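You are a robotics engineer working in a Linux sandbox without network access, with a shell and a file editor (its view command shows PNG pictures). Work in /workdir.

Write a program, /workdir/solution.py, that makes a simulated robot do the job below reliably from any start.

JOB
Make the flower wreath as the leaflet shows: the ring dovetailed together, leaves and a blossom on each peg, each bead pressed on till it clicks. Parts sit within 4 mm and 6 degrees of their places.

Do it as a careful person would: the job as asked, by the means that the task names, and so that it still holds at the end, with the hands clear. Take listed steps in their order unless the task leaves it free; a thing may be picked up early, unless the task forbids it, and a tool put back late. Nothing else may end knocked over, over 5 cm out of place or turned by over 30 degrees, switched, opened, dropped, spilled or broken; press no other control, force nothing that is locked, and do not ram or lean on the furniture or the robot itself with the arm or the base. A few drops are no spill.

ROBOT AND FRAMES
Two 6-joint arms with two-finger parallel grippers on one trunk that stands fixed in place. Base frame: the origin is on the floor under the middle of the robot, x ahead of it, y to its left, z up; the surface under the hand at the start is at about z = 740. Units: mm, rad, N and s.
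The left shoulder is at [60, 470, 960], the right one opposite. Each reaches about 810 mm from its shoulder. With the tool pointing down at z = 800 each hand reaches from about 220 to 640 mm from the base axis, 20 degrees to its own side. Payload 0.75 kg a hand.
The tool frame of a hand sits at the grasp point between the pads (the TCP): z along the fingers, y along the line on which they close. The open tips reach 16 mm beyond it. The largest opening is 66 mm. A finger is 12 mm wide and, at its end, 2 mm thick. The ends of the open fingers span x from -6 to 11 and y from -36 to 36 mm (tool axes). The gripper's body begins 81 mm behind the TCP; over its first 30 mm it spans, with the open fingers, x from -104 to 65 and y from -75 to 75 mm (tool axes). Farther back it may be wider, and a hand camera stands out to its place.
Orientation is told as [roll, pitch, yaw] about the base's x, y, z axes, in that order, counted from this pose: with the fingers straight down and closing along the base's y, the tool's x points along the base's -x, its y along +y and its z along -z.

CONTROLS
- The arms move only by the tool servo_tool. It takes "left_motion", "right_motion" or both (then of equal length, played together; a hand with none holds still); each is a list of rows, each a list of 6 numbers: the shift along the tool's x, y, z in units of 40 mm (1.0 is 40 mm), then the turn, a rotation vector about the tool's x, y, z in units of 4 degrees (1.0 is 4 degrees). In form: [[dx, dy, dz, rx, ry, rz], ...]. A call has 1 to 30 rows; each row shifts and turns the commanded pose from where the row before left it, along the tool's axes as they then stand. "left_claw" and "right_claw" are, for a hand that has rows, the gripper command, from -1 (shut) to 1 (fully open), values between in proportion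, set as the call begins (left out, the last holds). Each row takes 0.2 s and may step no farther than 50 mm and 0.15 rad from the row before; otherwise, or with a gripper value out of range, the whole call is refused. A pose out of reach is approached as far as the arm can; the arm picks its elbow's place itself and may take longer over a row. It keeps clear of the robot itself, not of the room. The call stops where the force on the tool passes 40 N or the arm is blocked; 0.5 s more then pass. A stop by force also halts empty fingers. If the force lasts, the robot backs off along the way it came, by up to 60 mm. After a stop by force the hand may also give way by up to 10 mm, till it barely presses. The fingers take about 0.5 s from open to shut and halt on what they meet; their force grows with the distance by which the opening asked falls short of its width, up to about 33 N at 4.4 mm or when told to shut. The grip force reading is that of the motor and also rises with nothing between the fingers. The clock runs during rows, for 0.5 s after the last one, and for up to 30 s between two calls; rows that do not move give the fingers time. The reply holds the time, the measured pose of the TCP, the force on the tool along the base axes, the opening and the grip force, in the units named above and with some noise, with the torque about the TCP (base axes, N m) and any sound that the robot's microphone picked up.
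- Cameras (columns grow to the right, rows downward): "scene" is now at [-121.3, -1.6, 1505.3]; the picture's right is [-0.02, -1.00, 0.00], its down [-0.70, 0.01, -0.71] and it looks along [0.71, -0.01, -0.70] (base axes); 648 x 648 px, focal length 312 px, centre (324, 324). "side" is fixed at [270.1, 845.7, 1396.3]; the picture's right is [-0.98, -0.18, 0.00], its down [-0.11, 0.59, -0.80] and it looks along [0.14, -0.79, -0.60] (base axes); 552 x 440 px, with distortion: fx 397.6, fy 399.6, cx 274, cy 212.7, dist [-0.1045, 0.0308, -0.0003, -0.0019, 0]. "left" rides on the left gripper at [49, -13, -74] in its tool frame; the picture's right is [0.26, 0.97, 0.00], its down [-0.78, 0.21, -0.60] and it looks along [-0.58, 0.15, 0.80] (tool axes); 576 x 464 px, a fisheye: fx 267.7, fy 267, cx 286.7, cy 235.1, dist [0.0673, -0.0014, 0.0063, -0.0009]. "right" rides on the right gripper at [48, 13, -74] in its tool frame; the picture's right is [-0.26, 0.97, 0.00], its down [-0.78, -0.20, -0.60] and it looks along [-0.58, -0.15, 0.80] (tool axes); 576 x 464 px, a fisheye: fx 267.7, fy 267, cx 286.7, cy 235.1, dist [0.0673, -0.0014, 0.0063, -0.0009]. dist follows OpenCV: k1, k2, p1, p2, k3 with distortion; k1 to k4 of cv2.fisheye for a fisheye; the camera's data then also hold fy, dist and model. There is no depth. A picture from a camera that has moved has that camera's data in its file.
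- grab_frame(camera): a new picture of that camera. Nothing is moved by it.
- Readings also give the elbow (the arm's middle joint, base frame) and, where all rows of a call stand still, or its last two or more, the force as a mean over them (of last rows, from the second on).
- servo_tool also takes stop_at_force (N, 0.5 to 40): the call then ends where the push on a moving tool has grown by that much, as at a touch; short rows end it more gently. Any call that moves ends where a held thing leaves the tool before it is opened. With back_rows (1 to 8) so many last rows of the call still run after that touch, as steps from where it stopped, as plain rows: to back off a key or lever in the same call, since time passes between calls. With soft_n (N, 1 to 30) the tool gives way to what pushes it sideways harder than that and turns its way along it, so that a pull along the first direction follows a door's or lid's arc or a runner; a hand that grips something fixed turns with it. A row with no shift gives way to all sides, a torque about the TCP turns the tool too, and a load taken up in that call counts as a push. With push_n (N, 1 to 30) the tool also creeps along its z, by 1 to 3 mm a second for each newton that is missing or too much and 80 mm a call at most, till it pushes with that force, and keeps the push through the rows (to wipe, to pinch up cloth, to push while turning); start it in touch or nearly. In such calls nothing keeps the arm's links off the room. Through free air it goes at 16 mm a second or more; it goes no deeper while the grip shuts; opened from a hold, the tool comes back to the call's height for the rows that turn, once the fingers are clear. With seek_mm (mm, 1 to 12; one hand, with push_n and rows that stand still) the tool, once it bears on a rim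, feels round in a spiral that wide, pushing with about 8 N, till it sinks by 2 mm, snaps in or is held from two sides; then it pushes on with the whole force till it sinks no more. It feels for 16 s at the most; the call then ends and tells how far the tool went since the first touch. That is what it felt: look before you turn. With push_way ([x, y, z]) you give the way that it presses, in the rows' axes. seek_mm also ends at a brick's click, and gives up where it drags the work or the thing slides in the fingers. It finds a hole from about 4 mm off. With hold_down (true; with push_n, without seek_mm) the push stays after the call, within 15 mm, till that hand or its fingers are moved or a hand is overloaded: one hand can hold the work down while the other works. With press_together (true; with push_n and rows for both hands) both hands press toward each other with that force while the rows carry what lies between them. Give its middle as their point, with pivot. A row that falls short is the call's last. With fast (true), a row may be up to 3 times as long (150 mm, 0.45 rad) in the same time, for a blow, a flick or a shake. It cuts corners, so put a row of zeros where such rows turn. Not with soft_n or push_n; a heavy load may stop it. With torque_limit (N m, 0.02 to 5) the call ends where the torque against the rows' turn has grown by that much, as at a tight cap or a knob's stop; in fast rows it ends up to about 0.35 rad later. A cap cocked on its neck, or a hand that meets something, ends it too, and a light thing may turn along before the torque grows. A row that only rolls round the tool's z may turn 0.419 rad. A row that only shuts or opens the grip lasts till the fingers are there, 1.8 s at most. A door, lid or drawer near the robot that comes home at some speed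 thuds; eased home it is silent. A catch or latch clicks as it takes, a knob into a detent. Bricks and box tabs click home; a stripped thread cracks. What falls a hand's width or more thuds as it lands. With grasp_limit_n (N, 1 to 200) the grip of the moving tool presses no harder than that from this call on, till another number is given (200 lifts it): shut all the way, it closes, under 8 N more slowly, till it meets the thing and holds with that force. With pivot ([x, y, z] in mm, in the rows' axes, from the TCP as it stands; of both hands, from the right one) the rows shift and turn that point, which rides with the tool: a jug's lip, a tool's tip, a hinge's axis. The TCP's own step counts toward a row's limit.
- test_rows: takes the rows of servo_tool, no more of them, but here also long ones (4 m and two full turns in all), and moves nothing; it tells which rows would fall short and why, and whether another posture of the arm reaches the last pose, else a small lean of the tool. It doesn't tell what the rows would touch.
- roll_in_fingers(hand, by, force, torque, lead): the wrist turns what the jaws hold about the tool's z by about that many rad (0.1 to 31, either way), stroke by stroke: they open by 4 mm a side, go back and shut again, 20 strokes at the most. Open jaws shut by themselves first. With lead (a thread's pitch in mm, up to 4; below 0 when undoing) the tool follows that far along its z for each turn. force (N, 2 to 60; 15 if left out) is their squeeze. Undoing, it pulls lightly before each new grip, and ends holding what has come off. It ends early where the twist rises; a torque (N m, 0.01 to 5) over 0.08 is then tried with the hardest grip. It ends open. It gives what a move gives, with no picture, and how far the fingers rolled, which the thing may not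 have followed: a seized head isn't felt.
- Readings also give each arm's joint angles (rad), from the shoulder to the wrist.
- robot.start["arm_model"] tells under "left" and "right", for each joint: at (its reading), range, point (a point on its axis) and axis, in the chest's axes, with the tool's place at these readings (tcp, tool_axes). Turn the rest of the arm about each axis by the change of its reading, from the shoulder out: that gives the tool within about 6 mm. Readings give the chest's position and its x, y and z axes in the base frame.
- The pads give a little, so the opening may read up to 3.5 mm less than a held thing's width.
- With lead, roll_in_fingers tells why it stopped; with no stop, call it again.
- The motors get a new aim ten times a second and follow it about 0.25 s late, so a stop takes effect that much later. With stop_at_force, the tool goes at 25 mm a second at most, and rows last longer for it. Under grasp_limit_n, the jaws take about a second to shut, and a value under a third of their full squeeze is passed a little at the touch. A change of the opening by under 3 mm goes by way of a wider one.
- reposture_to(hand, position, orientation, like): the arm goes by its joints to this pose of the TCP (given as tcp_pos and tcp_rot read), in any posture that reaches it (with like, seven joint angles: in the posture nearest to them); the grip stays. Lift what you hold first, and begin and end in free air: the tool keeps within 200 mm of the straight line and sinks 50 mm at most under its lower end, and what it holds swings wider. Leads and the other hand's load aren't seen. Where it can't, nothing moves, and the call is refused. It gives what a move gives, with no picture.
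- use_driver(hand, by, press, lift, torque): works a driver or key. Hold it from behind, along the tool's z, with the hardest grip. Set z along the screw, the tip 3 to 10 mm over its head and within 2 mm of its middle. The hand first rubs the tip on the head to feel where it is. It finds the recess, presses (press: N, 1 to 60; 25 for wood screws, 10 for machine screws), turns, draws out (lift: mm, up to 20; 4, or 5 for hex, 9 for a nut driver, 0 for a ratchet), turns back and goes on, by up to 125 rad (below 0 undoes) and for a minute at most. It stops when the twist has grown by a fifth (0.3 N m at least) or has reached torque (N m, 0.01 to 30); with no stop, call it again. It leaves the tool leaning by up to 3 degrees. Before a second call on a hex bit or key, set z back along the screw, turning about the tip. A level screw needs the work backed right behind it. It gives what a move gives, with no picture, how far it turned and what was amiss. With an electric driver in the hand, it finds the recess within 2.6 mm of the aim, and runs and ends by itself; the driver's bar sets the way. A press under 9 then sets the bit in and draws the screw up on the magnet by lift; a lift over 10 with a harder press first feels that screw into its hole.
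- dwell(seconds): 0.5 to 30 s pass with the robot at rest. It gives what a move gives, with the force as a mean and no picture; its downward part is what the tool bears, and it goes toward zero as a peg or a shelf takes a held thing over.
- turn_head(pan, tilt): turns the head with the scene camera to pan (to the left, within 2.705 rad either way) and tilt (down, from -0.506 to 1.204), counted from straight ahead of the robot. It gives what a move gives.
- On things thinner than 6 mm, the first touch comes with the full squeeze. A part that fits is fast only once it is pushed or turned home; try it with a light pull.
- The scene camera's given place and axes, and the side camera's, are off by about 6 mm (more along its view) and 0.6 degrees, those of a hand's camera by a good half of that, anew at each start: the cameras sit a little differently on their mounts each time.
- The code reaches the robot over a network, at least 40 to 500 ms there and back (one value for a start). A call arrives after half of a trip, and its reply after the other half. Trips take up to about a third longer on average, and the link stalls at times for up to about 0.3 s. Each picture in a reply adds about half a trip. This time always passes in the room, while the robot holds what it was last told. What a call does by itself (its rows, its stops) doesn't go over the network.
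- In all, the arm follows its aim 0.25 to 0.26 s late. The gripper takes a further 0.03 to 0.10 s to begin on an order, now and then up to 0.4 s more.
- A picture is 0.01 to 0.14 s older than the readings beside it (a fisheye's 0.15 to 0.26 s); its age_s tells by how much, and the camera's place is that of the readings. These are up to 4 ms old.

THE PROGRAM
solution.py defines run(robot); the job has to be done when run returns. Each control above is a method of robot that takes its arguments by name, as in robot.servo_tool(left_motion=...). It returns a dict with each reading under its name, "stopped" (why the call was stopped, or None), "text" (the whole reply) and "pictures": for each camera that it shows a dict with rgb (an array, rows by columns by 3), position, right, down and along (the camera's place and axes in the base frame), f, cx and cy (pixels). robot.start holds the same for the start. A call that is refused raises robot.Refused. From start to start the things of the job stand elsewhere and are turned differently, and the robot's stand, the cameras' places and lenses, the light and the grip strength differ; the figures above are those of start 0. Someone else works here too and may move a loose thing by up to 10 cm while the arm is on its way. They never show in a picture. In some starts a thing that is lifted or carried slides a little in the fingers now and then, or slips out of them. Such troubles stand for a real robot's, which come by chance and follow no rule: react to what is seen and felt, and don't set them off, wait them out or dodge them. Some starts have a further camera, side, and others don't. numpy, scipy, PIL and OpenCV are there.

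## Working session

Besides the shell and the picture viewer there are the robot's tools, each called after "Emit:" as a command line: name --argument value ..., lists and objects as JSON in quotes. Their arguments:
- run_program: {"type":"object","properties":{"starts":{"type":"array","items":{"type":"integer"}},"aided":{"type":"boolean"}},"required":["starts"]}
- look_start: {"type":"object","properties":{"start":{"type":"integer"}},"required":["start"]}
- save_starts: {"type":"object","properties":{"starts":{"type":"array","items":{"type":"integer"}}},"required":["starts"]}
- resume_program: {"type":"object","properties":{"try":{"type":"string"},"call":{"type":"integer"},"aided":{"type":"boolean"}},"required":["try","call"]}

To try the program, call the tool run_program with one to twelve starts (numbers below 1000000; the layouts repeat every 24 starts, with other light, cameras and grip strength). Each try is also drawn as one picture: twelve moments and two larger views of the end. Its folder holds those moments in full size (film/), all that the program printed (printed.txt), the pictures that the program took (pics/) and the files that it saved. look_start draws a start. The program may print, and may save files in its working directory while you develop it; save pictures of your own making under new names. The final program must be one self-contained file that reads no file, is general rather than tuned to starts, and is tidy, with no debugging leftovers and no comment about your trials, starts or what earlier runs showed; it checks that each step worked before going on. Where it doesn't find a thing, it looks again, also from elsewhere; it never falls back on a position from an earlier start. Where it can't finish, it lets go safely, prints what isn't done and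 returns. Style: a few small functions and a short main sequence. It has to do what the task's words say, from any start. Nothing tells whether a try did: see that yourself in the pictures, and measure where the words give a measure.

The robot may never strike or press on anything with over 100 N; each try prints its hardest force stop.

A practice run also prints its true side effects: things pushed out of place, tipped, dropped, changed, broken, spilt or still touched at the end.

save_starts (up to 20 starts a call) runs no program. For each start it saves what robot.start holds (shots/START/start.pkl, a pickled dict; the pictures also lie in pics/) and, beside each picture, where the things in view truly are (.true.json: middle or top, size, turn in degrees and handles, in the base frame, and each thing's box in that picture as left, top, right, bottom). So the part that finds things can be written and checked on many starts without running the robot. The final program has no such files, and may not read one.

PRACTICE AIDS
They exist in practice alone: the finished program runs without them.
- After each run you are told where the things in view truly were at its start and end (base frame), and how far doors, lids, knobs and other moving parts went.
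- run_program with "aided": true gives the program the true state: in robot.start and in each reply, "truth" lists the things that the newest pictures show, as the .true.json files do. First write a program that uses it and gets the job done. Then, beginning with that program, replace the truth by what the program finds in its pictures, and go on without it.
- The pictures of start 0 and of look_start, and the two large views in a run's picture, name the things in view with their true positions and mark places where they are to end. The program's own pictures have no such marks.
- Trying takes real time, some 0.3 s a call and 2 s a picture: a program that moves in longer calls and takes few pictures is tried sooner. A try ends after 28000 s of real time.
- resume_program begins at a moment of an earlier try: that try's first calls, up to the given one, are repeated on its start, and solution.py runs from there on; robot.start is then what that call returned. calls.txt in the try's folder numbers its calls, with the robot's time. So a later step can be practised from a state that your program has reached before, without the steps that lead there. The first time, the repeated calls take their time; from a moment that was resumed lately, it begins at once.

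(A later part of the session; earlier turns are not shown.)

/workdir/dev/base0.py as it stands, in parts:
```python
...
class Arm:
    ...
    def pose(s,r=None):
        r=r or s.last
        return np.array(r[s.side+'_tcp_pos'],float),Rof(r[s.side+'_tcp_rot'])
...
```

Emit:
run_program --starts '[0]' --aided true

```text
start 0: the program ran to its end; ended at 31 s after 30 calls; force stops 0; side effects: none; picture: runs/003_start0/film.png
truly, at the start (base frame, mm): bow segment middle [606.0, -138.0, 756.0], turned -94.0 degrees; ring segment middle [329.0, -119.0, 758.0], turned -81.0 degrees; leaf spray middle [618.0, -307.0, 762.0], turned -90.0 degrees; felt blossom middle [549.0, -501.0, 763.0], turned -67.0 degrees; ring segment middle [393.0, 422.0, 755.0], turned 101.0 degrees; leaf spray middle [538.0, -307.0, 762.0], turned -90.0 degrees; felt blossom middle [604.0, -421.0, 763.0], turned -44.0 degrees; ring segment middle [537.0, 281.0, 765.0], turned -167.0 degrees; leaf spray middle [458.0, -306.0, 762.0], turned -90.0 degrees; felt blossom middle [498.0, -420.0, 763.0], turned -21.0 degrees; ring segment middle [477.0, -112.0, 758.0], turned -59.0 degrees; leaf spray middle [378.0, -306.0, 762.0], turned -90.0 degrees; felt blossom middle [447.0, -500.0, 763.0], turned 2.0 degrees; ring segment middle [392.0, 114.0, 765.0], turned 50.0 degrees; leaf spray middle [400.0, 266.0, 762.0], turned 0.0 degrees; felt blossom middle [392.0, -420.0, 763.0], turned 25.0 degrees
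truly, at the end (base frame, mm): bow segment middle [606.0, -138.0, 756.0], turned -94.0 degrees; ring segment middle [329.0, -119.0, 758.0], turned -81.0 degrees; leaf spray middle [618.0, -307.0, 762.0], turned -90.0 degrees; felt blossom middle [549.0, -501.0, 763.0], turned -67.0 degrees; ring segment middle [393.0, 422.0, 755.0], turned 101.0 degrees; leaf spray middle [538.0, -307.0, 762.0], turned -90.0 degrees; felt blossom middle [604.0, -421.0, 763.0], turned -44.0 degrees; ring segment middle [537.0, 281.0, 765.0], turned -167.0 degrees; leaf spray middle [458.0, -306.0, 762.0], turned -90.0 degrees; felt blossom middle [498.0, -420.0, 763.0], turned -21.0 degrees; ring segment middle [477.0, -112.0, 758.0], turned -59.0 degrees; leaf spray middle [378.0, -306.0, 762.0], turned -90.0 degrees; felt blossom middle [447.0, -500.0, 763.0], turned 2.0 degrees; ring segment middle [392.0, 114.0, 765.0], turned 50.0 degrees; leaf spray middle [400.0, 266.0, 762.0], turned 0.0 degrees; felt blossom middle [392.0, -420.0, 763.0], turned 25.0 degrees
ight_tcp_rot: [-0.009, 0.004, 0.0]
right_ft_force: [-1.0, -0.9, -0.5]
right_moment: [0.01, 0.03, -0.02]
right_gripper_width: 66.1
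right_gripper_force: 0.0
right_joint angles: [1.042, 0.143, 0.0, 1.344, 0.0, 1.667, 1.04]
right_elbow: [112.9, -378.4, 1249.8]
left joints allow a turn about the tool's z of: [3.316, -2.793]
chest position: [0.1, -0.0, 960.0]
chest axes: [[1.0, 0.0, 0.0], [0.0, 1.0, 0.0], [0.0, 0.0, 1.0]]
head pan, tilt: [-0.019, 0.78]
dict_keys(['stopped', 'text', 'clock', 'left_tcp_pos', 'left_tcp_rot', 'left_ft_force', 'left_moment', 'left_gripper_width', 'left_gripper_force', 'left_joint angles', 'left_elbow', 'right_tcp_pos', 'right_tcp_rot', 'right_ft_force', 'right_moment', 'right_gripper_width', 'right_gripper_force', 'right_joint angles', 'right_elbow', "left joints allow a turn about the tool's z of", 'chest position', 'chest axes', 'head pan, tilt', 'truth', 'pictures'])
1.9567184448242188
right cmd [ 560. -100.  900.] err [-5.7 -2.2  0.9] [ 0.2   1.03 -0.18] F [-6.0, -5.8, 0.9] t 4.5 None []
taken
dict_keys(['stopped', 'text', 'taken', 'truth', 'pictures'])
6.468449831008911
right cmd [640. -30. 880.] err [-46.1 -39.9   3.1] [-0.35  1.26 -0.3 ] F [-1.2, -2.0, 0.5] t 6.1 None []
right cmd [ 640. -130.  880.] err [-47.  -38.7 -12.6] [-0.92  2.35 -0.25] F [10.1, 6.5, -1.0] t 7.7 None []
right cmd [ 640. -130.  810.] err [-43.8 -37.   14.9] [ 0.61  0.34 -0.13] F [1.1, 0.0, 1.4] t 9.2 None []
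right cmd [640. -30. 810.] err [-44.4 -38.   10.9] [0.45 0.34 0.13] F [-8.9, -7.6, 1.1] t 10.7 None []
right cmd [ 560. -100.  880.] err [-44.  -35.3  -8.8] [-0.69  0.97  0.24] F [9.0, 8.1, -0.3] t 12.4 None []
right cmd [ 477. -112.  810.] err [-45.1 -41.1  -3.2] [-1.04  1.54  0.3 ] F [5.6, 5.3, -2.1] t 13.9 None []
right cmd [ 606. -138.  810.] err [-45.6 -36.2  11.7] [0.29 0.12 0.23] F [-9.5, -6.3, 0.2] t 15.7 None []
right cmd [ 458. -306.  805.] err [-47.1 -36.1   1.6] [-0.01  1.43  0.4 ] F [4.8, 2.3, -2.5] t 17.8 None []
right cmd [ 498. -420.  805.] err [-45.7 -33.2   9.2] [0.92 0.   0.29] F [-5.4, 0.0, -0.1] t 19.5 None []
right cmd [ 330. -450. 1000.] err [-41.9 -37.7   2.1] [1.2  0.69 0.11] F [2.2, 0.1, -1.4] t 21.8 None []
left cmd [537. 281. 815.] err [-2.6  0.8  5. ] [-0.63  0.23  0.12] F [-7.8, 3.5, -0.4] t 25.6 None []
left cmd [400.  30. 800.] err [ 1.5 -0.1  3.9] [-0.17 -0.    0.11] F [-7.6, 9.1, 0.2] t 28.1 None []
left cmd [400.  30. 800.] err [ 1.7 -0.7  3.8] [-0.11 -0.11  0.11] F [-6.0, 7.7, 0.8] t 30.3 None []
51.55303239822388
```

```bash
cd /workdir && ls runs/003_start0 runs/003_start0/pics; head -40 runs/003_start0/printed.txt; cut -c1-250 runs/003_start0/calls.txt | head -12; cat > dev/mont.py <<'EOF'
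import sys,cv2,numpy as np
def mont(ims,cols,out,sc=1):
    ims=[cv2.resize(i,None,fx=sc,fy=sc,interpolation=cv2.INTER_CUBIC if sc>1 else cv2.INTER_AREA) if sc!=1 else i for i in ims]
    h=max(i.shape[0] for i in ims);w=max(i.shape[1] for i in ims)
    rows=(len(ims)+cols-1)//cols
    M=np.zeros((rows*h,cols*w,3),np.uint8)
    for k,i in enumerate(ims): M[k//cols*h:k//cols*h+i.shape[0],k%cols*w:k%cols*w+i.shape[1]]=i
    cv2.imwrite(out,M)
if __name__=='__main__':
    cols=int(sys.argv[1]);sc=float(sys.argv[2]);ims=[]
    for f in sys.argv[3:]:
        i=cv2.imread(f); cv2.putText(i,f.split('/')[-1][:-4],(5,20),0,.6,(0,255,255),2); ims.append(i)
    mont(ims,cols,'/workdir/tmp/m.png',sc)
EOF
python3 dev/mont.py 3 1 $(ls runs/003_start0/pics/*.png | grep -v 000_ | grep -v scene| tail -12)
```

```text
runs/003_start0:
calls.txt
film
film.png
log.pkl
pics
printed.txt
solution.py

runs/003_start0/pics:
000_left.json
000_left.png
000_right.json
000_right.png
000_scene.json
000_scene.png
000_side.json
000_side.png
003_right.json
003_right.png
006_right.json
006_right.png
008_right.json
008_right.png
010_right.json
010_right.png
012_right.json
012_right.png
015_right.json
015_right.png
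017_right.json
017_right.png
019_right.json
019_right.png
022_right.json
022_right.png
024_right.json
024_right.png
028_scene.json
028_scene.png
030_left.json
030_left.png
032_left.json
032_left.png
035_left.json
035_left.png
left cmd [ 330.  400. 1020.] err [ 1.6 -2.3 -0.9] [-0.29  0.69  0.12] F [6.6, -1.6, 1.6] t 2.0 None []
clock: 2.0
left_tcp_pos: [331.6, 397.7, 1019.1]
left_tcp_rot: [-0.005, 0.012, 0.002]
left_ft_force: [6.6, -1.6, 1.6]
left_moment: [0.01, 0.06, 0.02]
left_gripper_width: 66.2
left_gripper_force: 0.1
left_joint angles: [0.253, -0.239, 0.0, 1.965, 0.009, 1.426, 0.253]
left_elbow: [46.0, 475.0, 1267.9]
right_tcp_pos: [261.5, -125.9, 1074.3]
right_tcp_rot: [-0.009, 0.004, 0.0]
right_ft_force: [-1.0, -0.9, -0.5]
right_moment: [0.01, 0.03, -0.02]
right_gripper_width: 66.1
right_gripper_force: 0.0
right_joint angles: [1.042, 0.143, 0.0, 1.344, 0.0, 1.667, 1.04]
right_elbow: [112.9, -378.4, 1249.8]
left joints allow a turn about the tool's z of: [3.316, -2.793]
chest position: [0.1, -0.0, 960.0]
chest axes: [[1.0, 0.0, 0.0], [0.0, 1.0, 0.0], [0.0, 0.0, 1.0]]
head pan, tilt: [-0.019, 0.78]
dict_keys(['stopped', 'text', 'clock', 'left_tcp_pos', 'left_tcp_rot', 'left_ft_force', 'left_moment', 'left_gripper_width', 'left_gripper_force', 'left_joint angles', 'left_elbow', 'right_tcp_pos', 'right_tcp_rot', 'right_ft_force', 'right_moment', 'right_gripper_width', 'right_gripper_force', 'right_joint angles', 'right_elbow', "left joints allow a turn about the tool's z of", 'chest position', 'chest axes', 'head pan, tilt', 'truth', 'pictures'])
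1.9567184448242188
right cmd [ 560. -100.  900.] err [-5.7 -2.2  0.9] [ 0.2   1.03 -0.18] F [-6.0, -5.8, 0.9] t 4.5 None []
taken
dict_keys(['stopped', 'text', 'taken', 'truth', 'pictures'])
6.468449831008911
right cmd [640. -30. 880.] err [-46.1 -39.9   3.1] [-0.35  1.26 -0.3 ] F [-1.2, -2.0, 0.5] t 6.1 None []
right cmd [ 640. -130.  880.] err [-47.  -38.7 -12.6] [-0.92  2.35 -0.25] F [10.1, 6.5, -1.0] t 7.7 None []
right cmd [ 640. -130.  810.] err [-43.8 -37.   14.9] [ 0.61  0.34 -0.13] F [1.1, 0.0, 1.4] t 9.2 None []
right cmd [640. -30. 810.] err [-44.4 -38.   10.9] [0.45 0.34 0.13] F [-8.9, -7.6, 1.1] t 10.7 None []
right cmd [ 560. -100.  880.] err [-44.  -35.3  -8.8] [-0.69  0.97  0.24] F [9.0, 8.1, -0.3] t 12.4 None []
right cmd [ 477. -112.  810.] err [-45.1 -41.1  -3.2] [-1.04  1.54  0.3 ] F [5.6, 5.3, -2.1] t 13.9 None []
right cmd [ 606. -138.  810.] err [-45.6 -36.2  11.7] [0.29 0.12 0.23] F [-9.5, -6.3, 0.2] t 15.7 None []
right cmd [ 458. -306.  805.] err [-47.1 -36.1   1.6] [-0.01  1.43  0.4 ] F [4.8, 2.3, -2.5] t 17.8 None []
right cmd [ 498. -420.  805.] err [-45.7 -33.2   9.2] [0.92 0.   0.29] F [-5.4, 0.0, -0.1] t 19.5 None []
right cmd [ 330. -450. 1000.] err [-41.9 -37.7   2.1] [1.2  0.69 0.11] F [2.2, 0.1, -1.4] t 21.8 None []
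left cmd [537. 281. 815.] err [-2.6  0.8  5. ] [-0.63  0.23  0.12] F [-7.8, 3.5, -0.4] t 25.6 None []
left cmd [400.  30. 800.] err [ 1.5 -0.1  3.9] [-0.17 -0.    0.11] F [-7.6, 9.1, 0.2] t 28.1 None []
1 2.0 s servo_tool
2 4.5 s servo_tool
3 4.8 s grab_frame
4 6.1 s servo_tool
5 6.2 s grab_frame
6 7.7 s servo_tool
7 8.0 s grab_frame
8 9.2 s servo_tool
9 9.3 s grab_frame
10 10.7 s servo_tool
11 10.9 s grab_frame
12 12.4 s servo_tool
```

View /workdir/tmp/m.png

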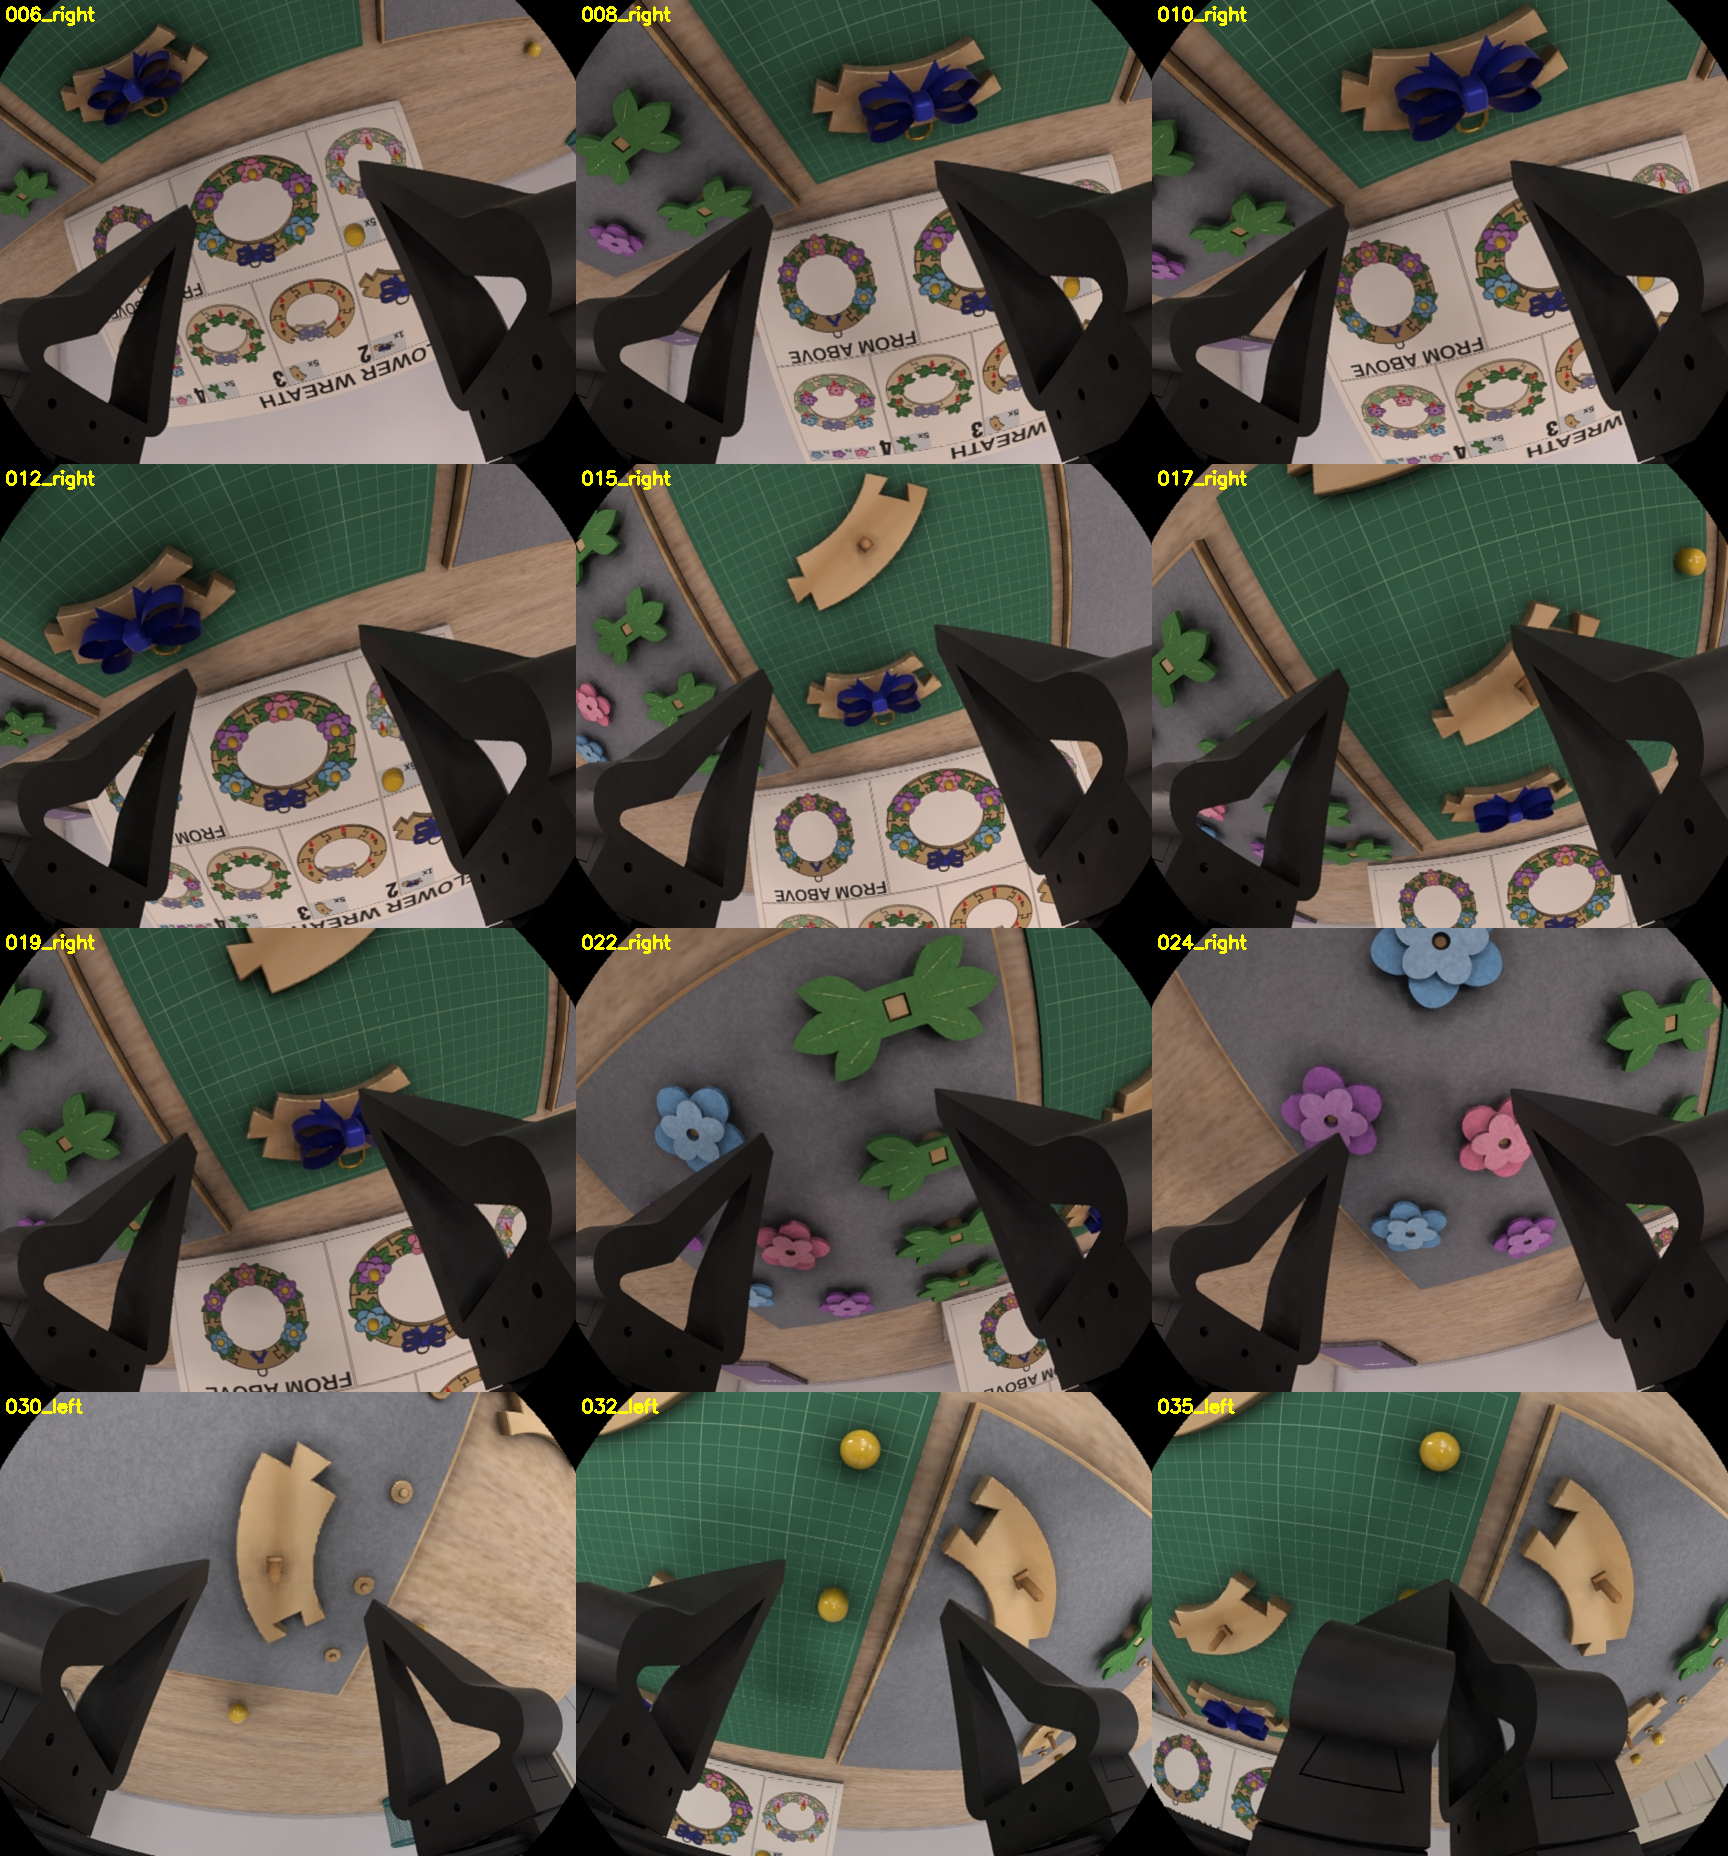

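```bash
cd /workdir && python3 -c "
import cv2,numpy as np,sys
sys.path.insert(0,'dev')
from mont import mont
P='runs/003_start0/pics/'
a=cv2.imread(P+'012_right.png')[200:464,140:440][::-1,::-1]
b=cv2.imread(P+'008_right.png')[200:464,160:460][::-1,::-1]
c=cv2.imread(P+'006_right.png')[120:420,150:440][::-1,::-1]
d=cv2.imread(P+'019_right.png')[300:464,170:400][::-1,::-1]
mont([a,b,c,d],2,'tmp/m.png',3)
"
```

```text
(no output)
```

View /workdir/tmp/m.png

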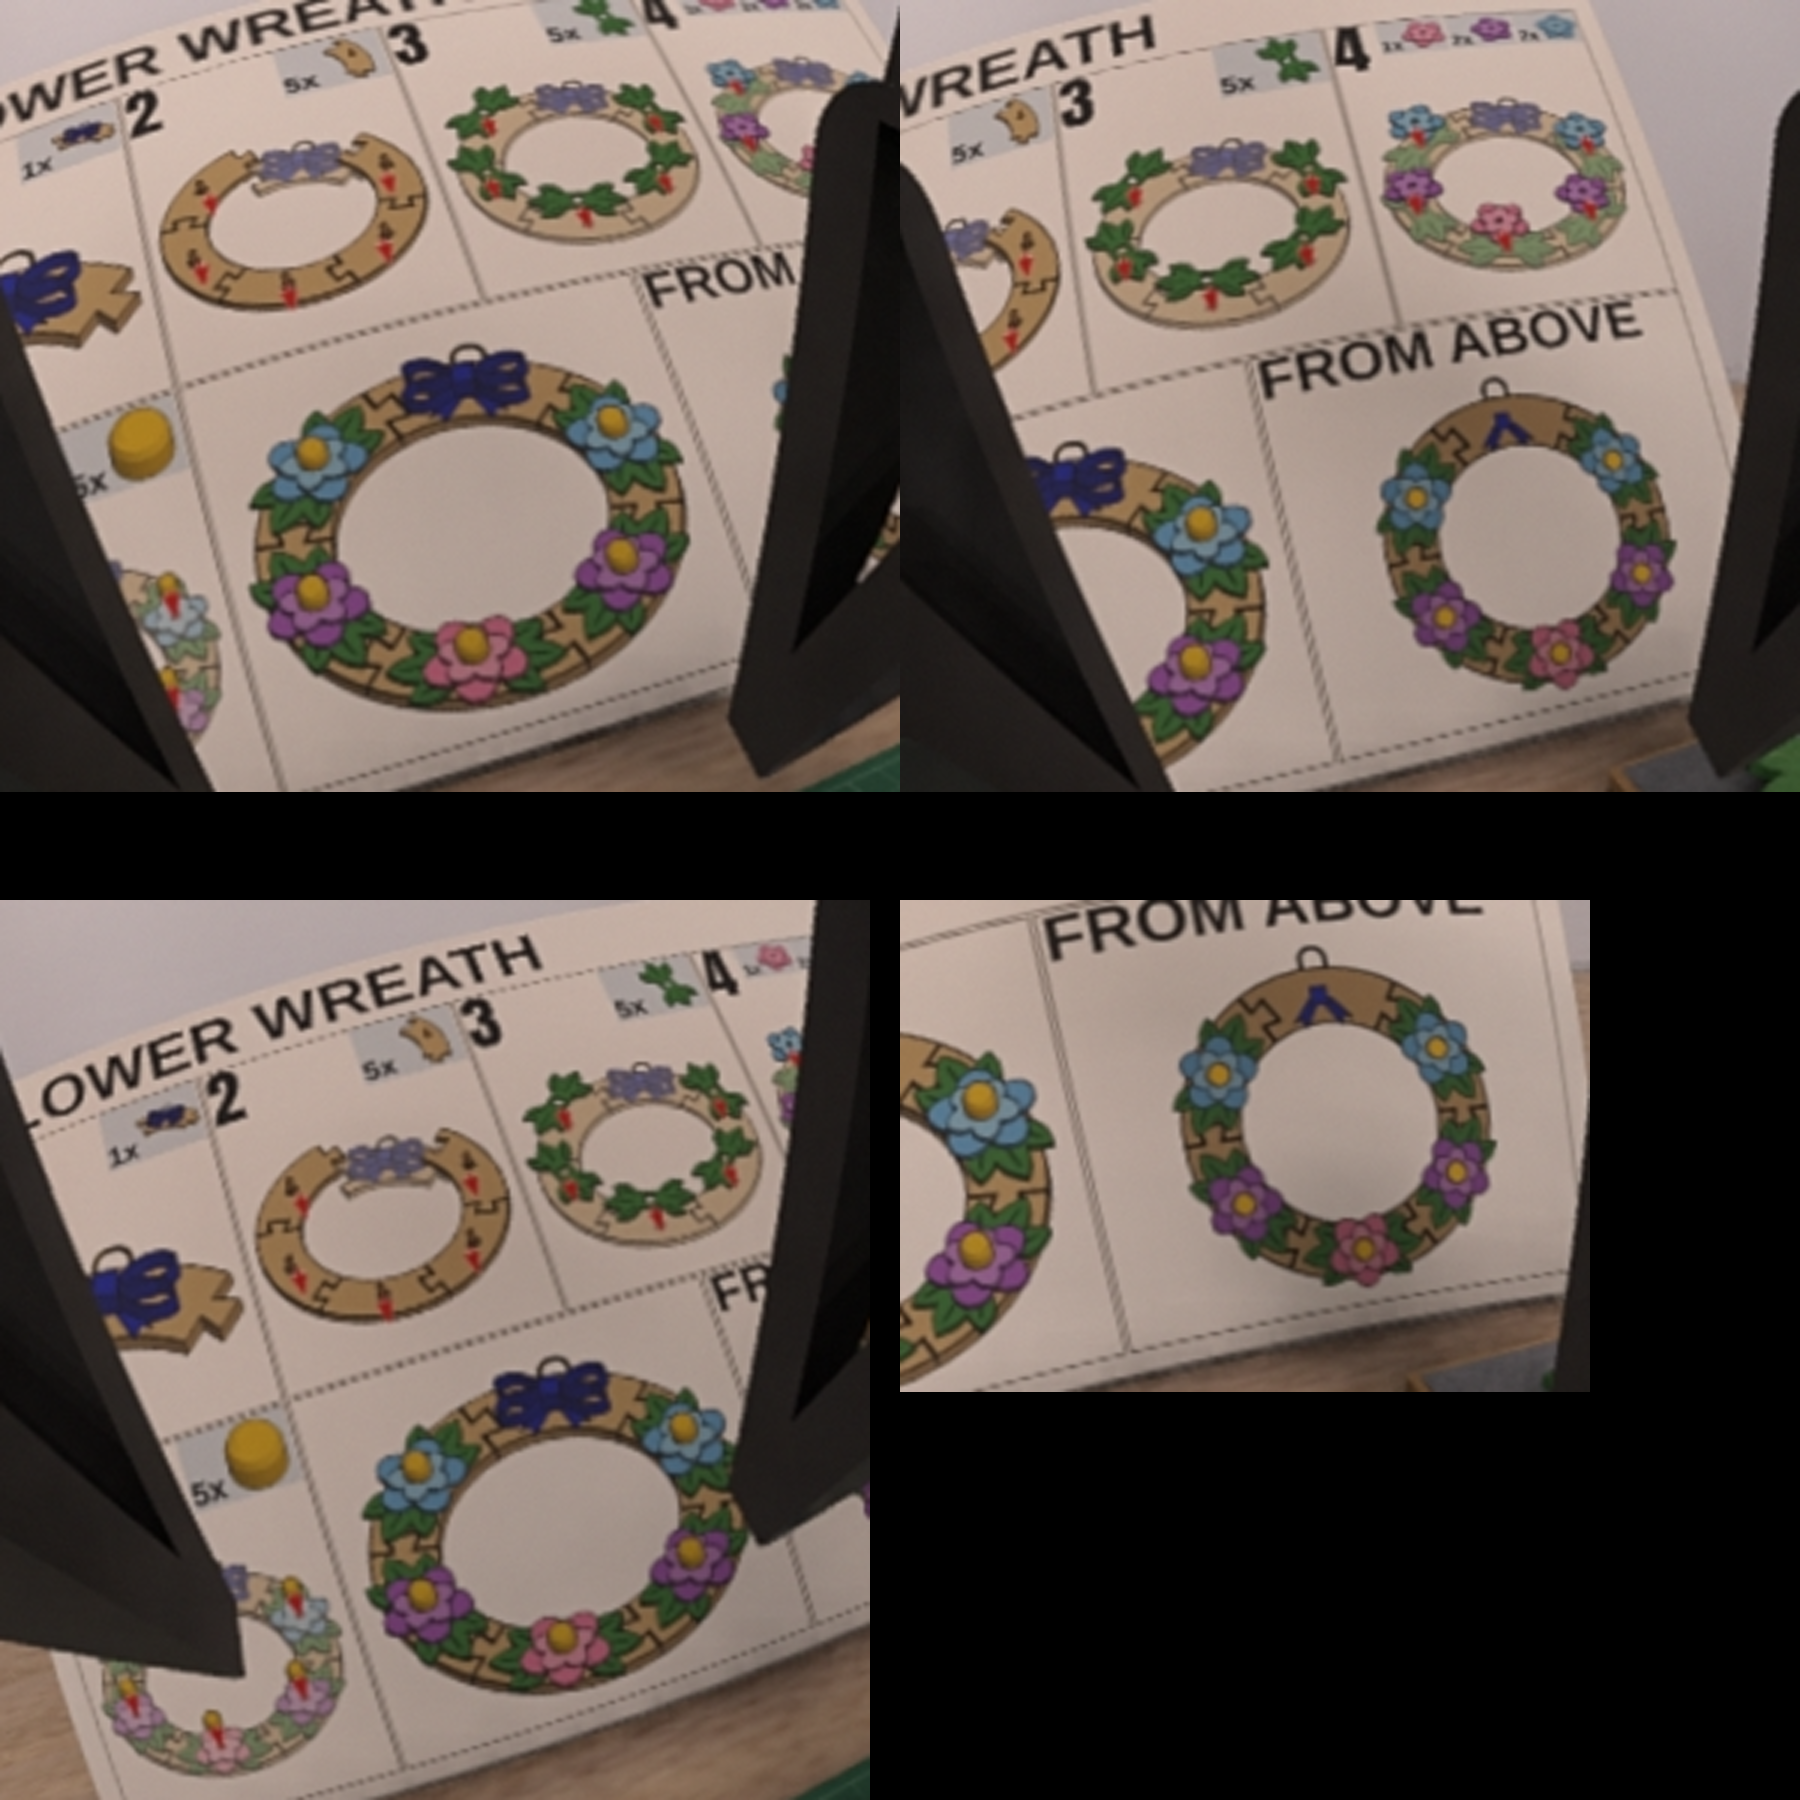

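View /workdir/runs/003_start0/film.png

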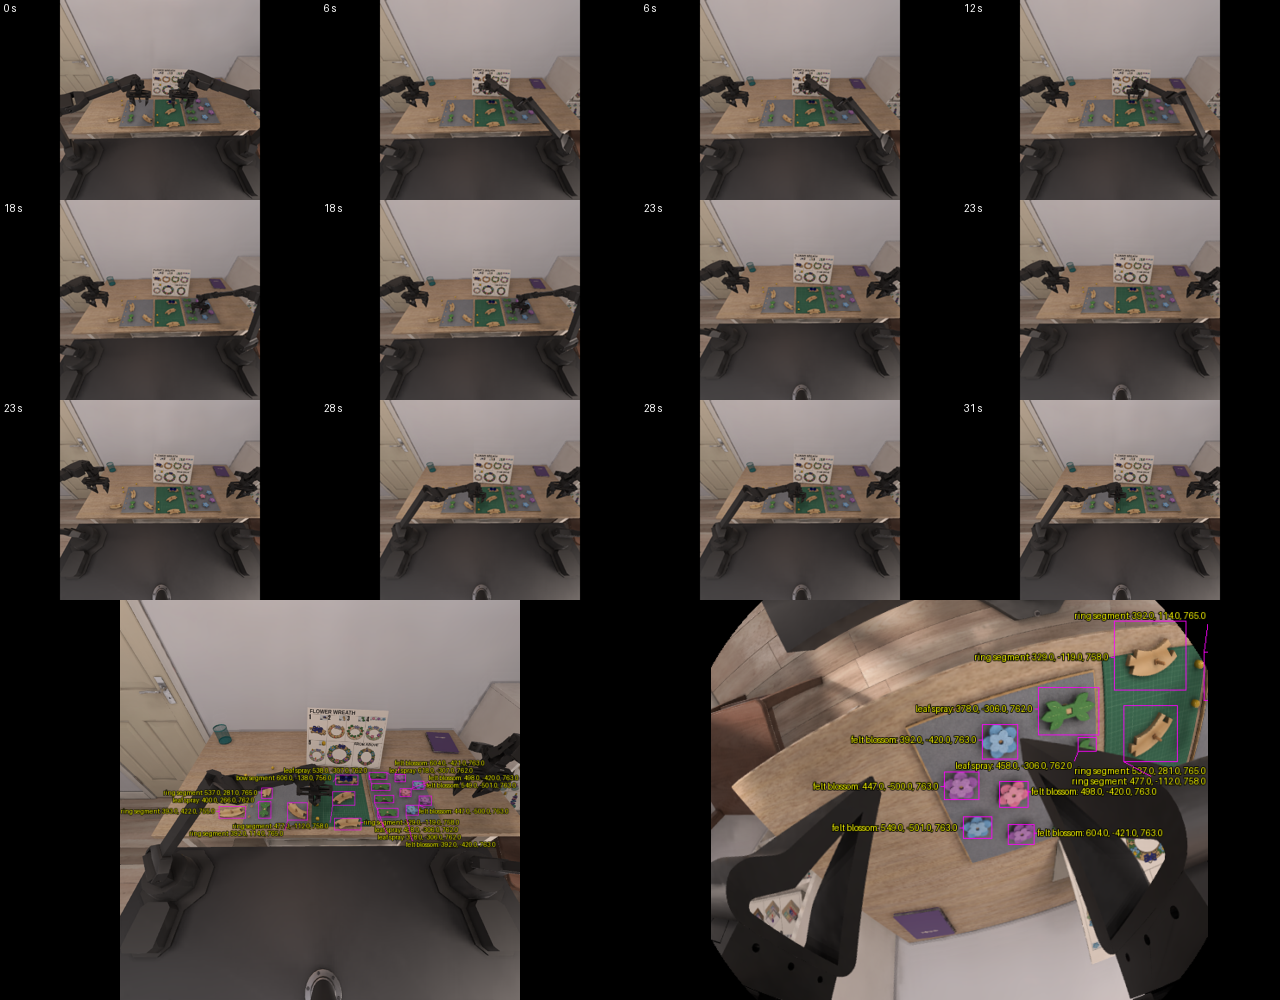

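```bash
cd /workdir
cat > tmp/k.py <<'EOF'
import pickle,numpy as np
from scipy.spatial.transform import Rotation as Rot
np.set_printoptions(precision=4,suppress=True,linewidth=150)
R0=np.diag([-1.,1,-1])
for side in('left','right'):
  Z=[]
  for s in range(24):
    d=pickle.load(open(f'shots/{s}/start.pkl','rb'));m=d['arm_model'][side]
    P=np.array(m['point']+[m['tcp']]);A=np.array(m['axis']+m['tool_axes'])
    for j in range(7):
        if j==2: continue
        R=Rot.from_rotvec(-A[j]/np.linalg.norm(A[j])*m['at'][j]).as_matrix()
        P[j+1:]=(P[j+1:]-P[j])@R.T+P[j];A[j+1:]=A[j+1:]@R.T
    Z.append(np.vstack([P,A]))
  Z=np.array(Z);print(side);print(np.hstack([Z.mean(0),Z.std(0)]))
for s in range(24):
    d=pickle.load(open(f'shots/{s}/start.pkl','rb'))
    for side in ('left','right'):
        p=np.array(d[side+'_tcp_pos']);R=Rot.from_euler('xyz',d[side+'_tcp_rot']).as_matrix()@R0
        c=d['pictures'][side]
        if s<6: print(s,side,R.T@(c['position']-p),R.T@c['along'],R.T@c['right'],c['f'],c['cx'],c['dist'])
EOF
python3 tmp/k.py
```

```text
left
[[ 60.     470.     -48.0083   0.       0.       0.0276]
 [ 60.     470.      -0.       0.       0.       0.    ]
 [ 60.     470.      -0.       0.       0.       0.    ]
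 [119.5473 470.0106 300.0027   0.0288   0.0313   0.0283]
 [119.5511 469.9903 500.0039   0.0498   0.0217   0.0523]
 [119.5588 470.0097 600.0001   0.0479   0.0277   0.0559]
 [119.5542 469.9922 704.7336   0.0731   0.0294   0.0795]
 [119.4584 469.9883 799.7363   0.0794   0.0412   0.0698]
 [  0.       0.      -1.       0.       0.       0.    ]
 [ -0.       1.       0.       0.0001   0.       0.    ]
 [  0.       0.       0.       0.       0.       0.    ]
 [ -0.       1.      -0.       0.0001   0.       0.    ]
 [ -0.      -0.      -1.       0.0001   0.       0.    ]
 [ -0.       1.       0.       0.0001   0.       0.    ]
 [  0.       0.      -1.       0.0001   0.0001   0.    ]
 [  1.      -0.0008   0.0008   0.       0.0001   0.0001]
 [  0.0008   1.       0.       0.0001   0.       0.0001]
 [ -0.0008  -0.       1.       0.0001   0.0001   0.    ]]
right
[[  60.     -470.      -48.0917    0.        0.        0.0276]
 [  60.     -470.       -0.        0.        0.        0.    ]
 [  60.     -470.       -0.        0.        0.        0.    ]
 [ 119.5413 -470.0029  300.0006    0.0417    0.0281    0.0255]
 [ 119.5414 -469.999   499.9982    0.0545    0.0311    0.0492]
 [ 119.5272 -469.9924  600.0005    0.0529    0.0329    0.0467]
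 [ 119.5256 -470.0025  704.7616    0.0783    0.028     0.0678]
 [ 119.4528 -469.9934  799.7628    0.0847    0.0339    0.0678]
 [   0.        0.        1.        0.        0.        0.    ]
 [  -0.        1.        0.        0.0001    0.        0.    ]
 [   0.        0.        0.        0.        0.        0.    ]
 [  -0.        1.       -0.        0.0001    0.        0.    ]
 [  -0.       -0.        1.        0.0001    0.        0.    ]
 [  -0.        1.       -0.        0.0001    0.        0.    ]
 [  -0.        0.        1.        0.0001    0.        0.    ]
 [   1.        0.0008    0.0008    0.        0.0001    0.0001]
 [  -0.0008    1.       -0.        0.0001    0.        0.0001]
 [  -0.0008    0.        1.        0.0001    0.        0.    ]]
0 left [ 49.6302 -13.0687 -72.9906] [-0.5772  0.1538  0.8019] [0.2576 0.9662 0.0002] 267.7 286.7 [ 0.0673 -0.0014  0.0063 -0.0009]
0 right [ 48.6932  11.9406 -73.3162] [-0.5767 -0.1527  0.8026] [-0.2544  0.967   0.001 ] 267.7 286.7 [ 0.0673 -0.0014  0.0063 -0.0009]
1 left [ 50.1724 -12.4103 -72.4534] [-0.5755  0.1525  0.8035] [ 0.256   0.9667 -0.0002] 267.7 286.7 [ 0.0673 -0.0014  0.0063 -0.0009]
1 right [ 49.223   11.6669 -73.3052] [-0.5764 -0.1527  0.8026] [-0.2562  0.9667 -0.0002] 267.7 286.7 [ 0.0673 -0.0014  0.0063 -0.0009]
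2 left [ 48.6524 -14.442  -72.746 ] [-0.5772  0.1525  0.8023] [ 0.2549  0.967  -0.0006] 267.7 286.7 [ 0.0673 -0.0014  0.0063 -0.0009]
2 right [ 47.3406  12.2405 -73.4295] [-0.577  -0.1509  0.8027] [-0.257   0.9664 -0.0029] 267.7 286.7 [ 0.0673 -0.0014  0.0063 -0.0009]
3 left [ 48.9586 -14.1427 -73.0926] [-0.5774  0.1526  0.802 ] [ 0.255   0.9669 -0.0003] 267.7 286.7 [ 0.0673 -0.0014  0.0063 -0.0009]
3 right [ 47.4861  12.815  -73.3284] [-0.5764 -0.1543  0.8024] [-0.2585  0.966  -0.    ] 267.7 286.7 [ 0.0673 -0.0014  0.0063 -0.0009]
4 left [ 49.5809 -13.0806 -73.1499] [-0.579   0.1544  0.8005] [ 0.2555  0.9668 -0.0016] 267.7 286.7 [ 0.0673 -0.0014  0.0063 -0.0009]
4 right [ 48.2385  11.8806 -73.5538] [-0.5787 -0.1514  0.8013] [-0.2559  0.9667 -0.0022] 267.7 286.7 [ 0.0673 -0.0014  0.0063 -0.0009]
5 left [ 50.0835 -12.8358 -72.7163] [-0.5778  0.1539  0.8015] [ 0.2573  0.9663 -0.0003] 267.7 286.7 [ 0.0673 -0.0014  0.0063 -0.0009]
5 right [ 48.5928  11.4781 -73.112 ] [-0.5771 -0.1521  0.8023] [-0.2556  0.9668 -0.0007] 267.7 286.7 [ 0.0673 -0.0014  0.0063 -0.0009]
```

```bash
cd /workdir && cat > dev/kin.py <<'EOF'
import numpy as np, pickle, time
from scipy.spatial.transform import Rotation as Rot
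R0=np.diag([-1.,1,-1])
def Rof(rpy): return Rot.from_euler('xyz',rpy).as_matrix()@R0
def T_(R=None,p=(0,0,0)):
    T=np.eye(4); T[:3,3]=p
    if R is not None: T[:3,:3]=R
    return T
def rz(a): c,s=np.cos(a),np.sin(a); return np.array([[c,-s,0],[s,c,0],[0,0,1]])
def ry(a): c,s=np.cos(a),np.sin(a); return np.array([[c,0,s],[0,1,0],[-s,0,c]])
def rx(a): c,s=np.cos(a),np.sin(a); return np.array([[1,0,0],[0,c,-s],[0,s,c]])
SH={'left':np.array([60.,470,960]),'right':np.array([60.,-470,960])}
SG={'left':np.array([-1,1,1,-1,1,-1]),'right':np.ones(6)}
UP=np.array([59.55,0,300]);FORE=300.;HAND=199.75
def fk(side,q):
    T=T_(rz(q[0])@ry(q[1]),SH[side])@T_(ry(q[2])@rz(q[3]),UP)@T_(ry(q[4])@rz(q[5]),(0,0,FORE))@T_(None,(0,0,HAND))
    return T
def ik(side,T):
    w=T[:3,3]-HAND*T[:3,2]-SH[side]
    a=np.arctan2(w[1],w[0]);d=np.linalg.norm(w);u=np.linalg.norm(UP);off=np.arctan2(UP[0],UP[2])
    bend=np.arccos(np.clip((d*d-u*u-FORE**2)/(2*u*FORE),-1,1))
    b=np.arctan2(np.hypot(w[0],w[1]),w[2])-np.arctan2(FORE*np.sin(bend),u+FORE*np.cos(bend))-off
    c=bend+off
    M=(rz(a)@ry(b+c)).T@T[:3,:3]
    return np.array([a,b,c,np.arctan2(M[1,2],M[0,2]),np.arccos(np.clip(M[2,2],-1,1)),np.arctan2(M[2,1],-M[2,0])])
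def readT(r,side): return T_(Rof(r[side+'_tcp_rot']),r[side+'_tcp_pos'])
def readq(r,side): return np.delete(np.array(r[side+'_joint angles']),2)*SG[side]
def row(A,B):
    D=np.linalg.inv(A)@B
    return [float(x) for x in list(D[:3,3]/40)+list(np.degrees(Rot.from_matrix(D[:3,:3]).as_rotvec())/4)]
def between(A,B,step=40,ang=0.13):
    rv=Rot.from_matrix(A[:3,:3].T@B[:3,:3]).as_rotvec()
    n=int(max(1,np.ceil(np.linalg.norm(B[:3,3]-A[:3,3])/step),np.ceil(np.linalg.norm(rv)/ang)))
    return [T_(A[:3,:3]@Rot.from_rotvec(rv*k/n).as_matrix(),A[:3,3]+(B[:3,3]-A[:3,3])*k/n) for k in range(1,n+1)]
LOG=[]
class Arm:
    def __init__(s,robot,side):
        s.robot,s.side=robot,side; s.last=robot.start; s.cmd=readT(s.last,side)
    def play(s,poses,claw=None,tag='',**kw):
        while poses:
            rows=[]
            for P in poses[:30]: rows.append(row(s.cmd,P)); s.cmd=P
            poses=poses[30:]
            a={s.side+'_motion':rows}
            if claw is not None: a[s.side+'_claw']=claw
            s.last=s.robot.servo_tool(**a,**kw)
        LOG.append(dict(kind='move',tag=tag,side=s.side,cmd=s.cmd.copy(),r=s.last))
        return s.last
    def go(s,T,hold=0,step=40,**kw): return s.play(between(s.cmd,T,step)+[T]*hold,**kw)
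    def snap(s,tag=''):
        r=s.robot.grab_frame(camera=s.side); LOG.append(dict(kind='pic',tag=tag,side=s.side,pic=r['pictures'][s.side],r=s.last,truth=r.get('truth'),cmd=s.cmd.copy())); return r
def dump(name='log.pkl'): pickle.dump(LOG,open(name,'wb'))
EOF
cat dev/kin.py > solution.py; cat >> solution.py <<'EOF'
def run(robot):
    t=time.time()
    L,R=Arm(robot,'left'),Arm(robot,'right')
    R.go(T_(Rof([0,0,0]),[300,-480,1000]))
    T=T_(Rof([0,0,-0.8]),[430,100,880]); L.go(T,hold=2)
    q0=ik('left',T)
    for j in range(6):
        amp=[.03,.03,.03,.05,.05,.05][j]
        for v in [-1,-.8,-.6,-.4,-.2,0,.2,.4,.3,.2,.1,0,-.1,-.2,-.3,-.4,-.5,-.5]:
            q=q0.copy();q[j]+=v*amp
            L.go(fk('left',q),tag=f'j{j}')
    print(time.time()-t,L.last['clock'])
    rng=np.random.default_rng(0)
    for k in range(15):
        q=q0+rng.normal(size=6)*0.03
        L.go(fk('left',q),tag='rand'); L.go(fk('left',q),hold=4,tag='wait')
    print(time.time()-t,L.last['clock'])
    dump()
EOF
```

```text
(no output)
```

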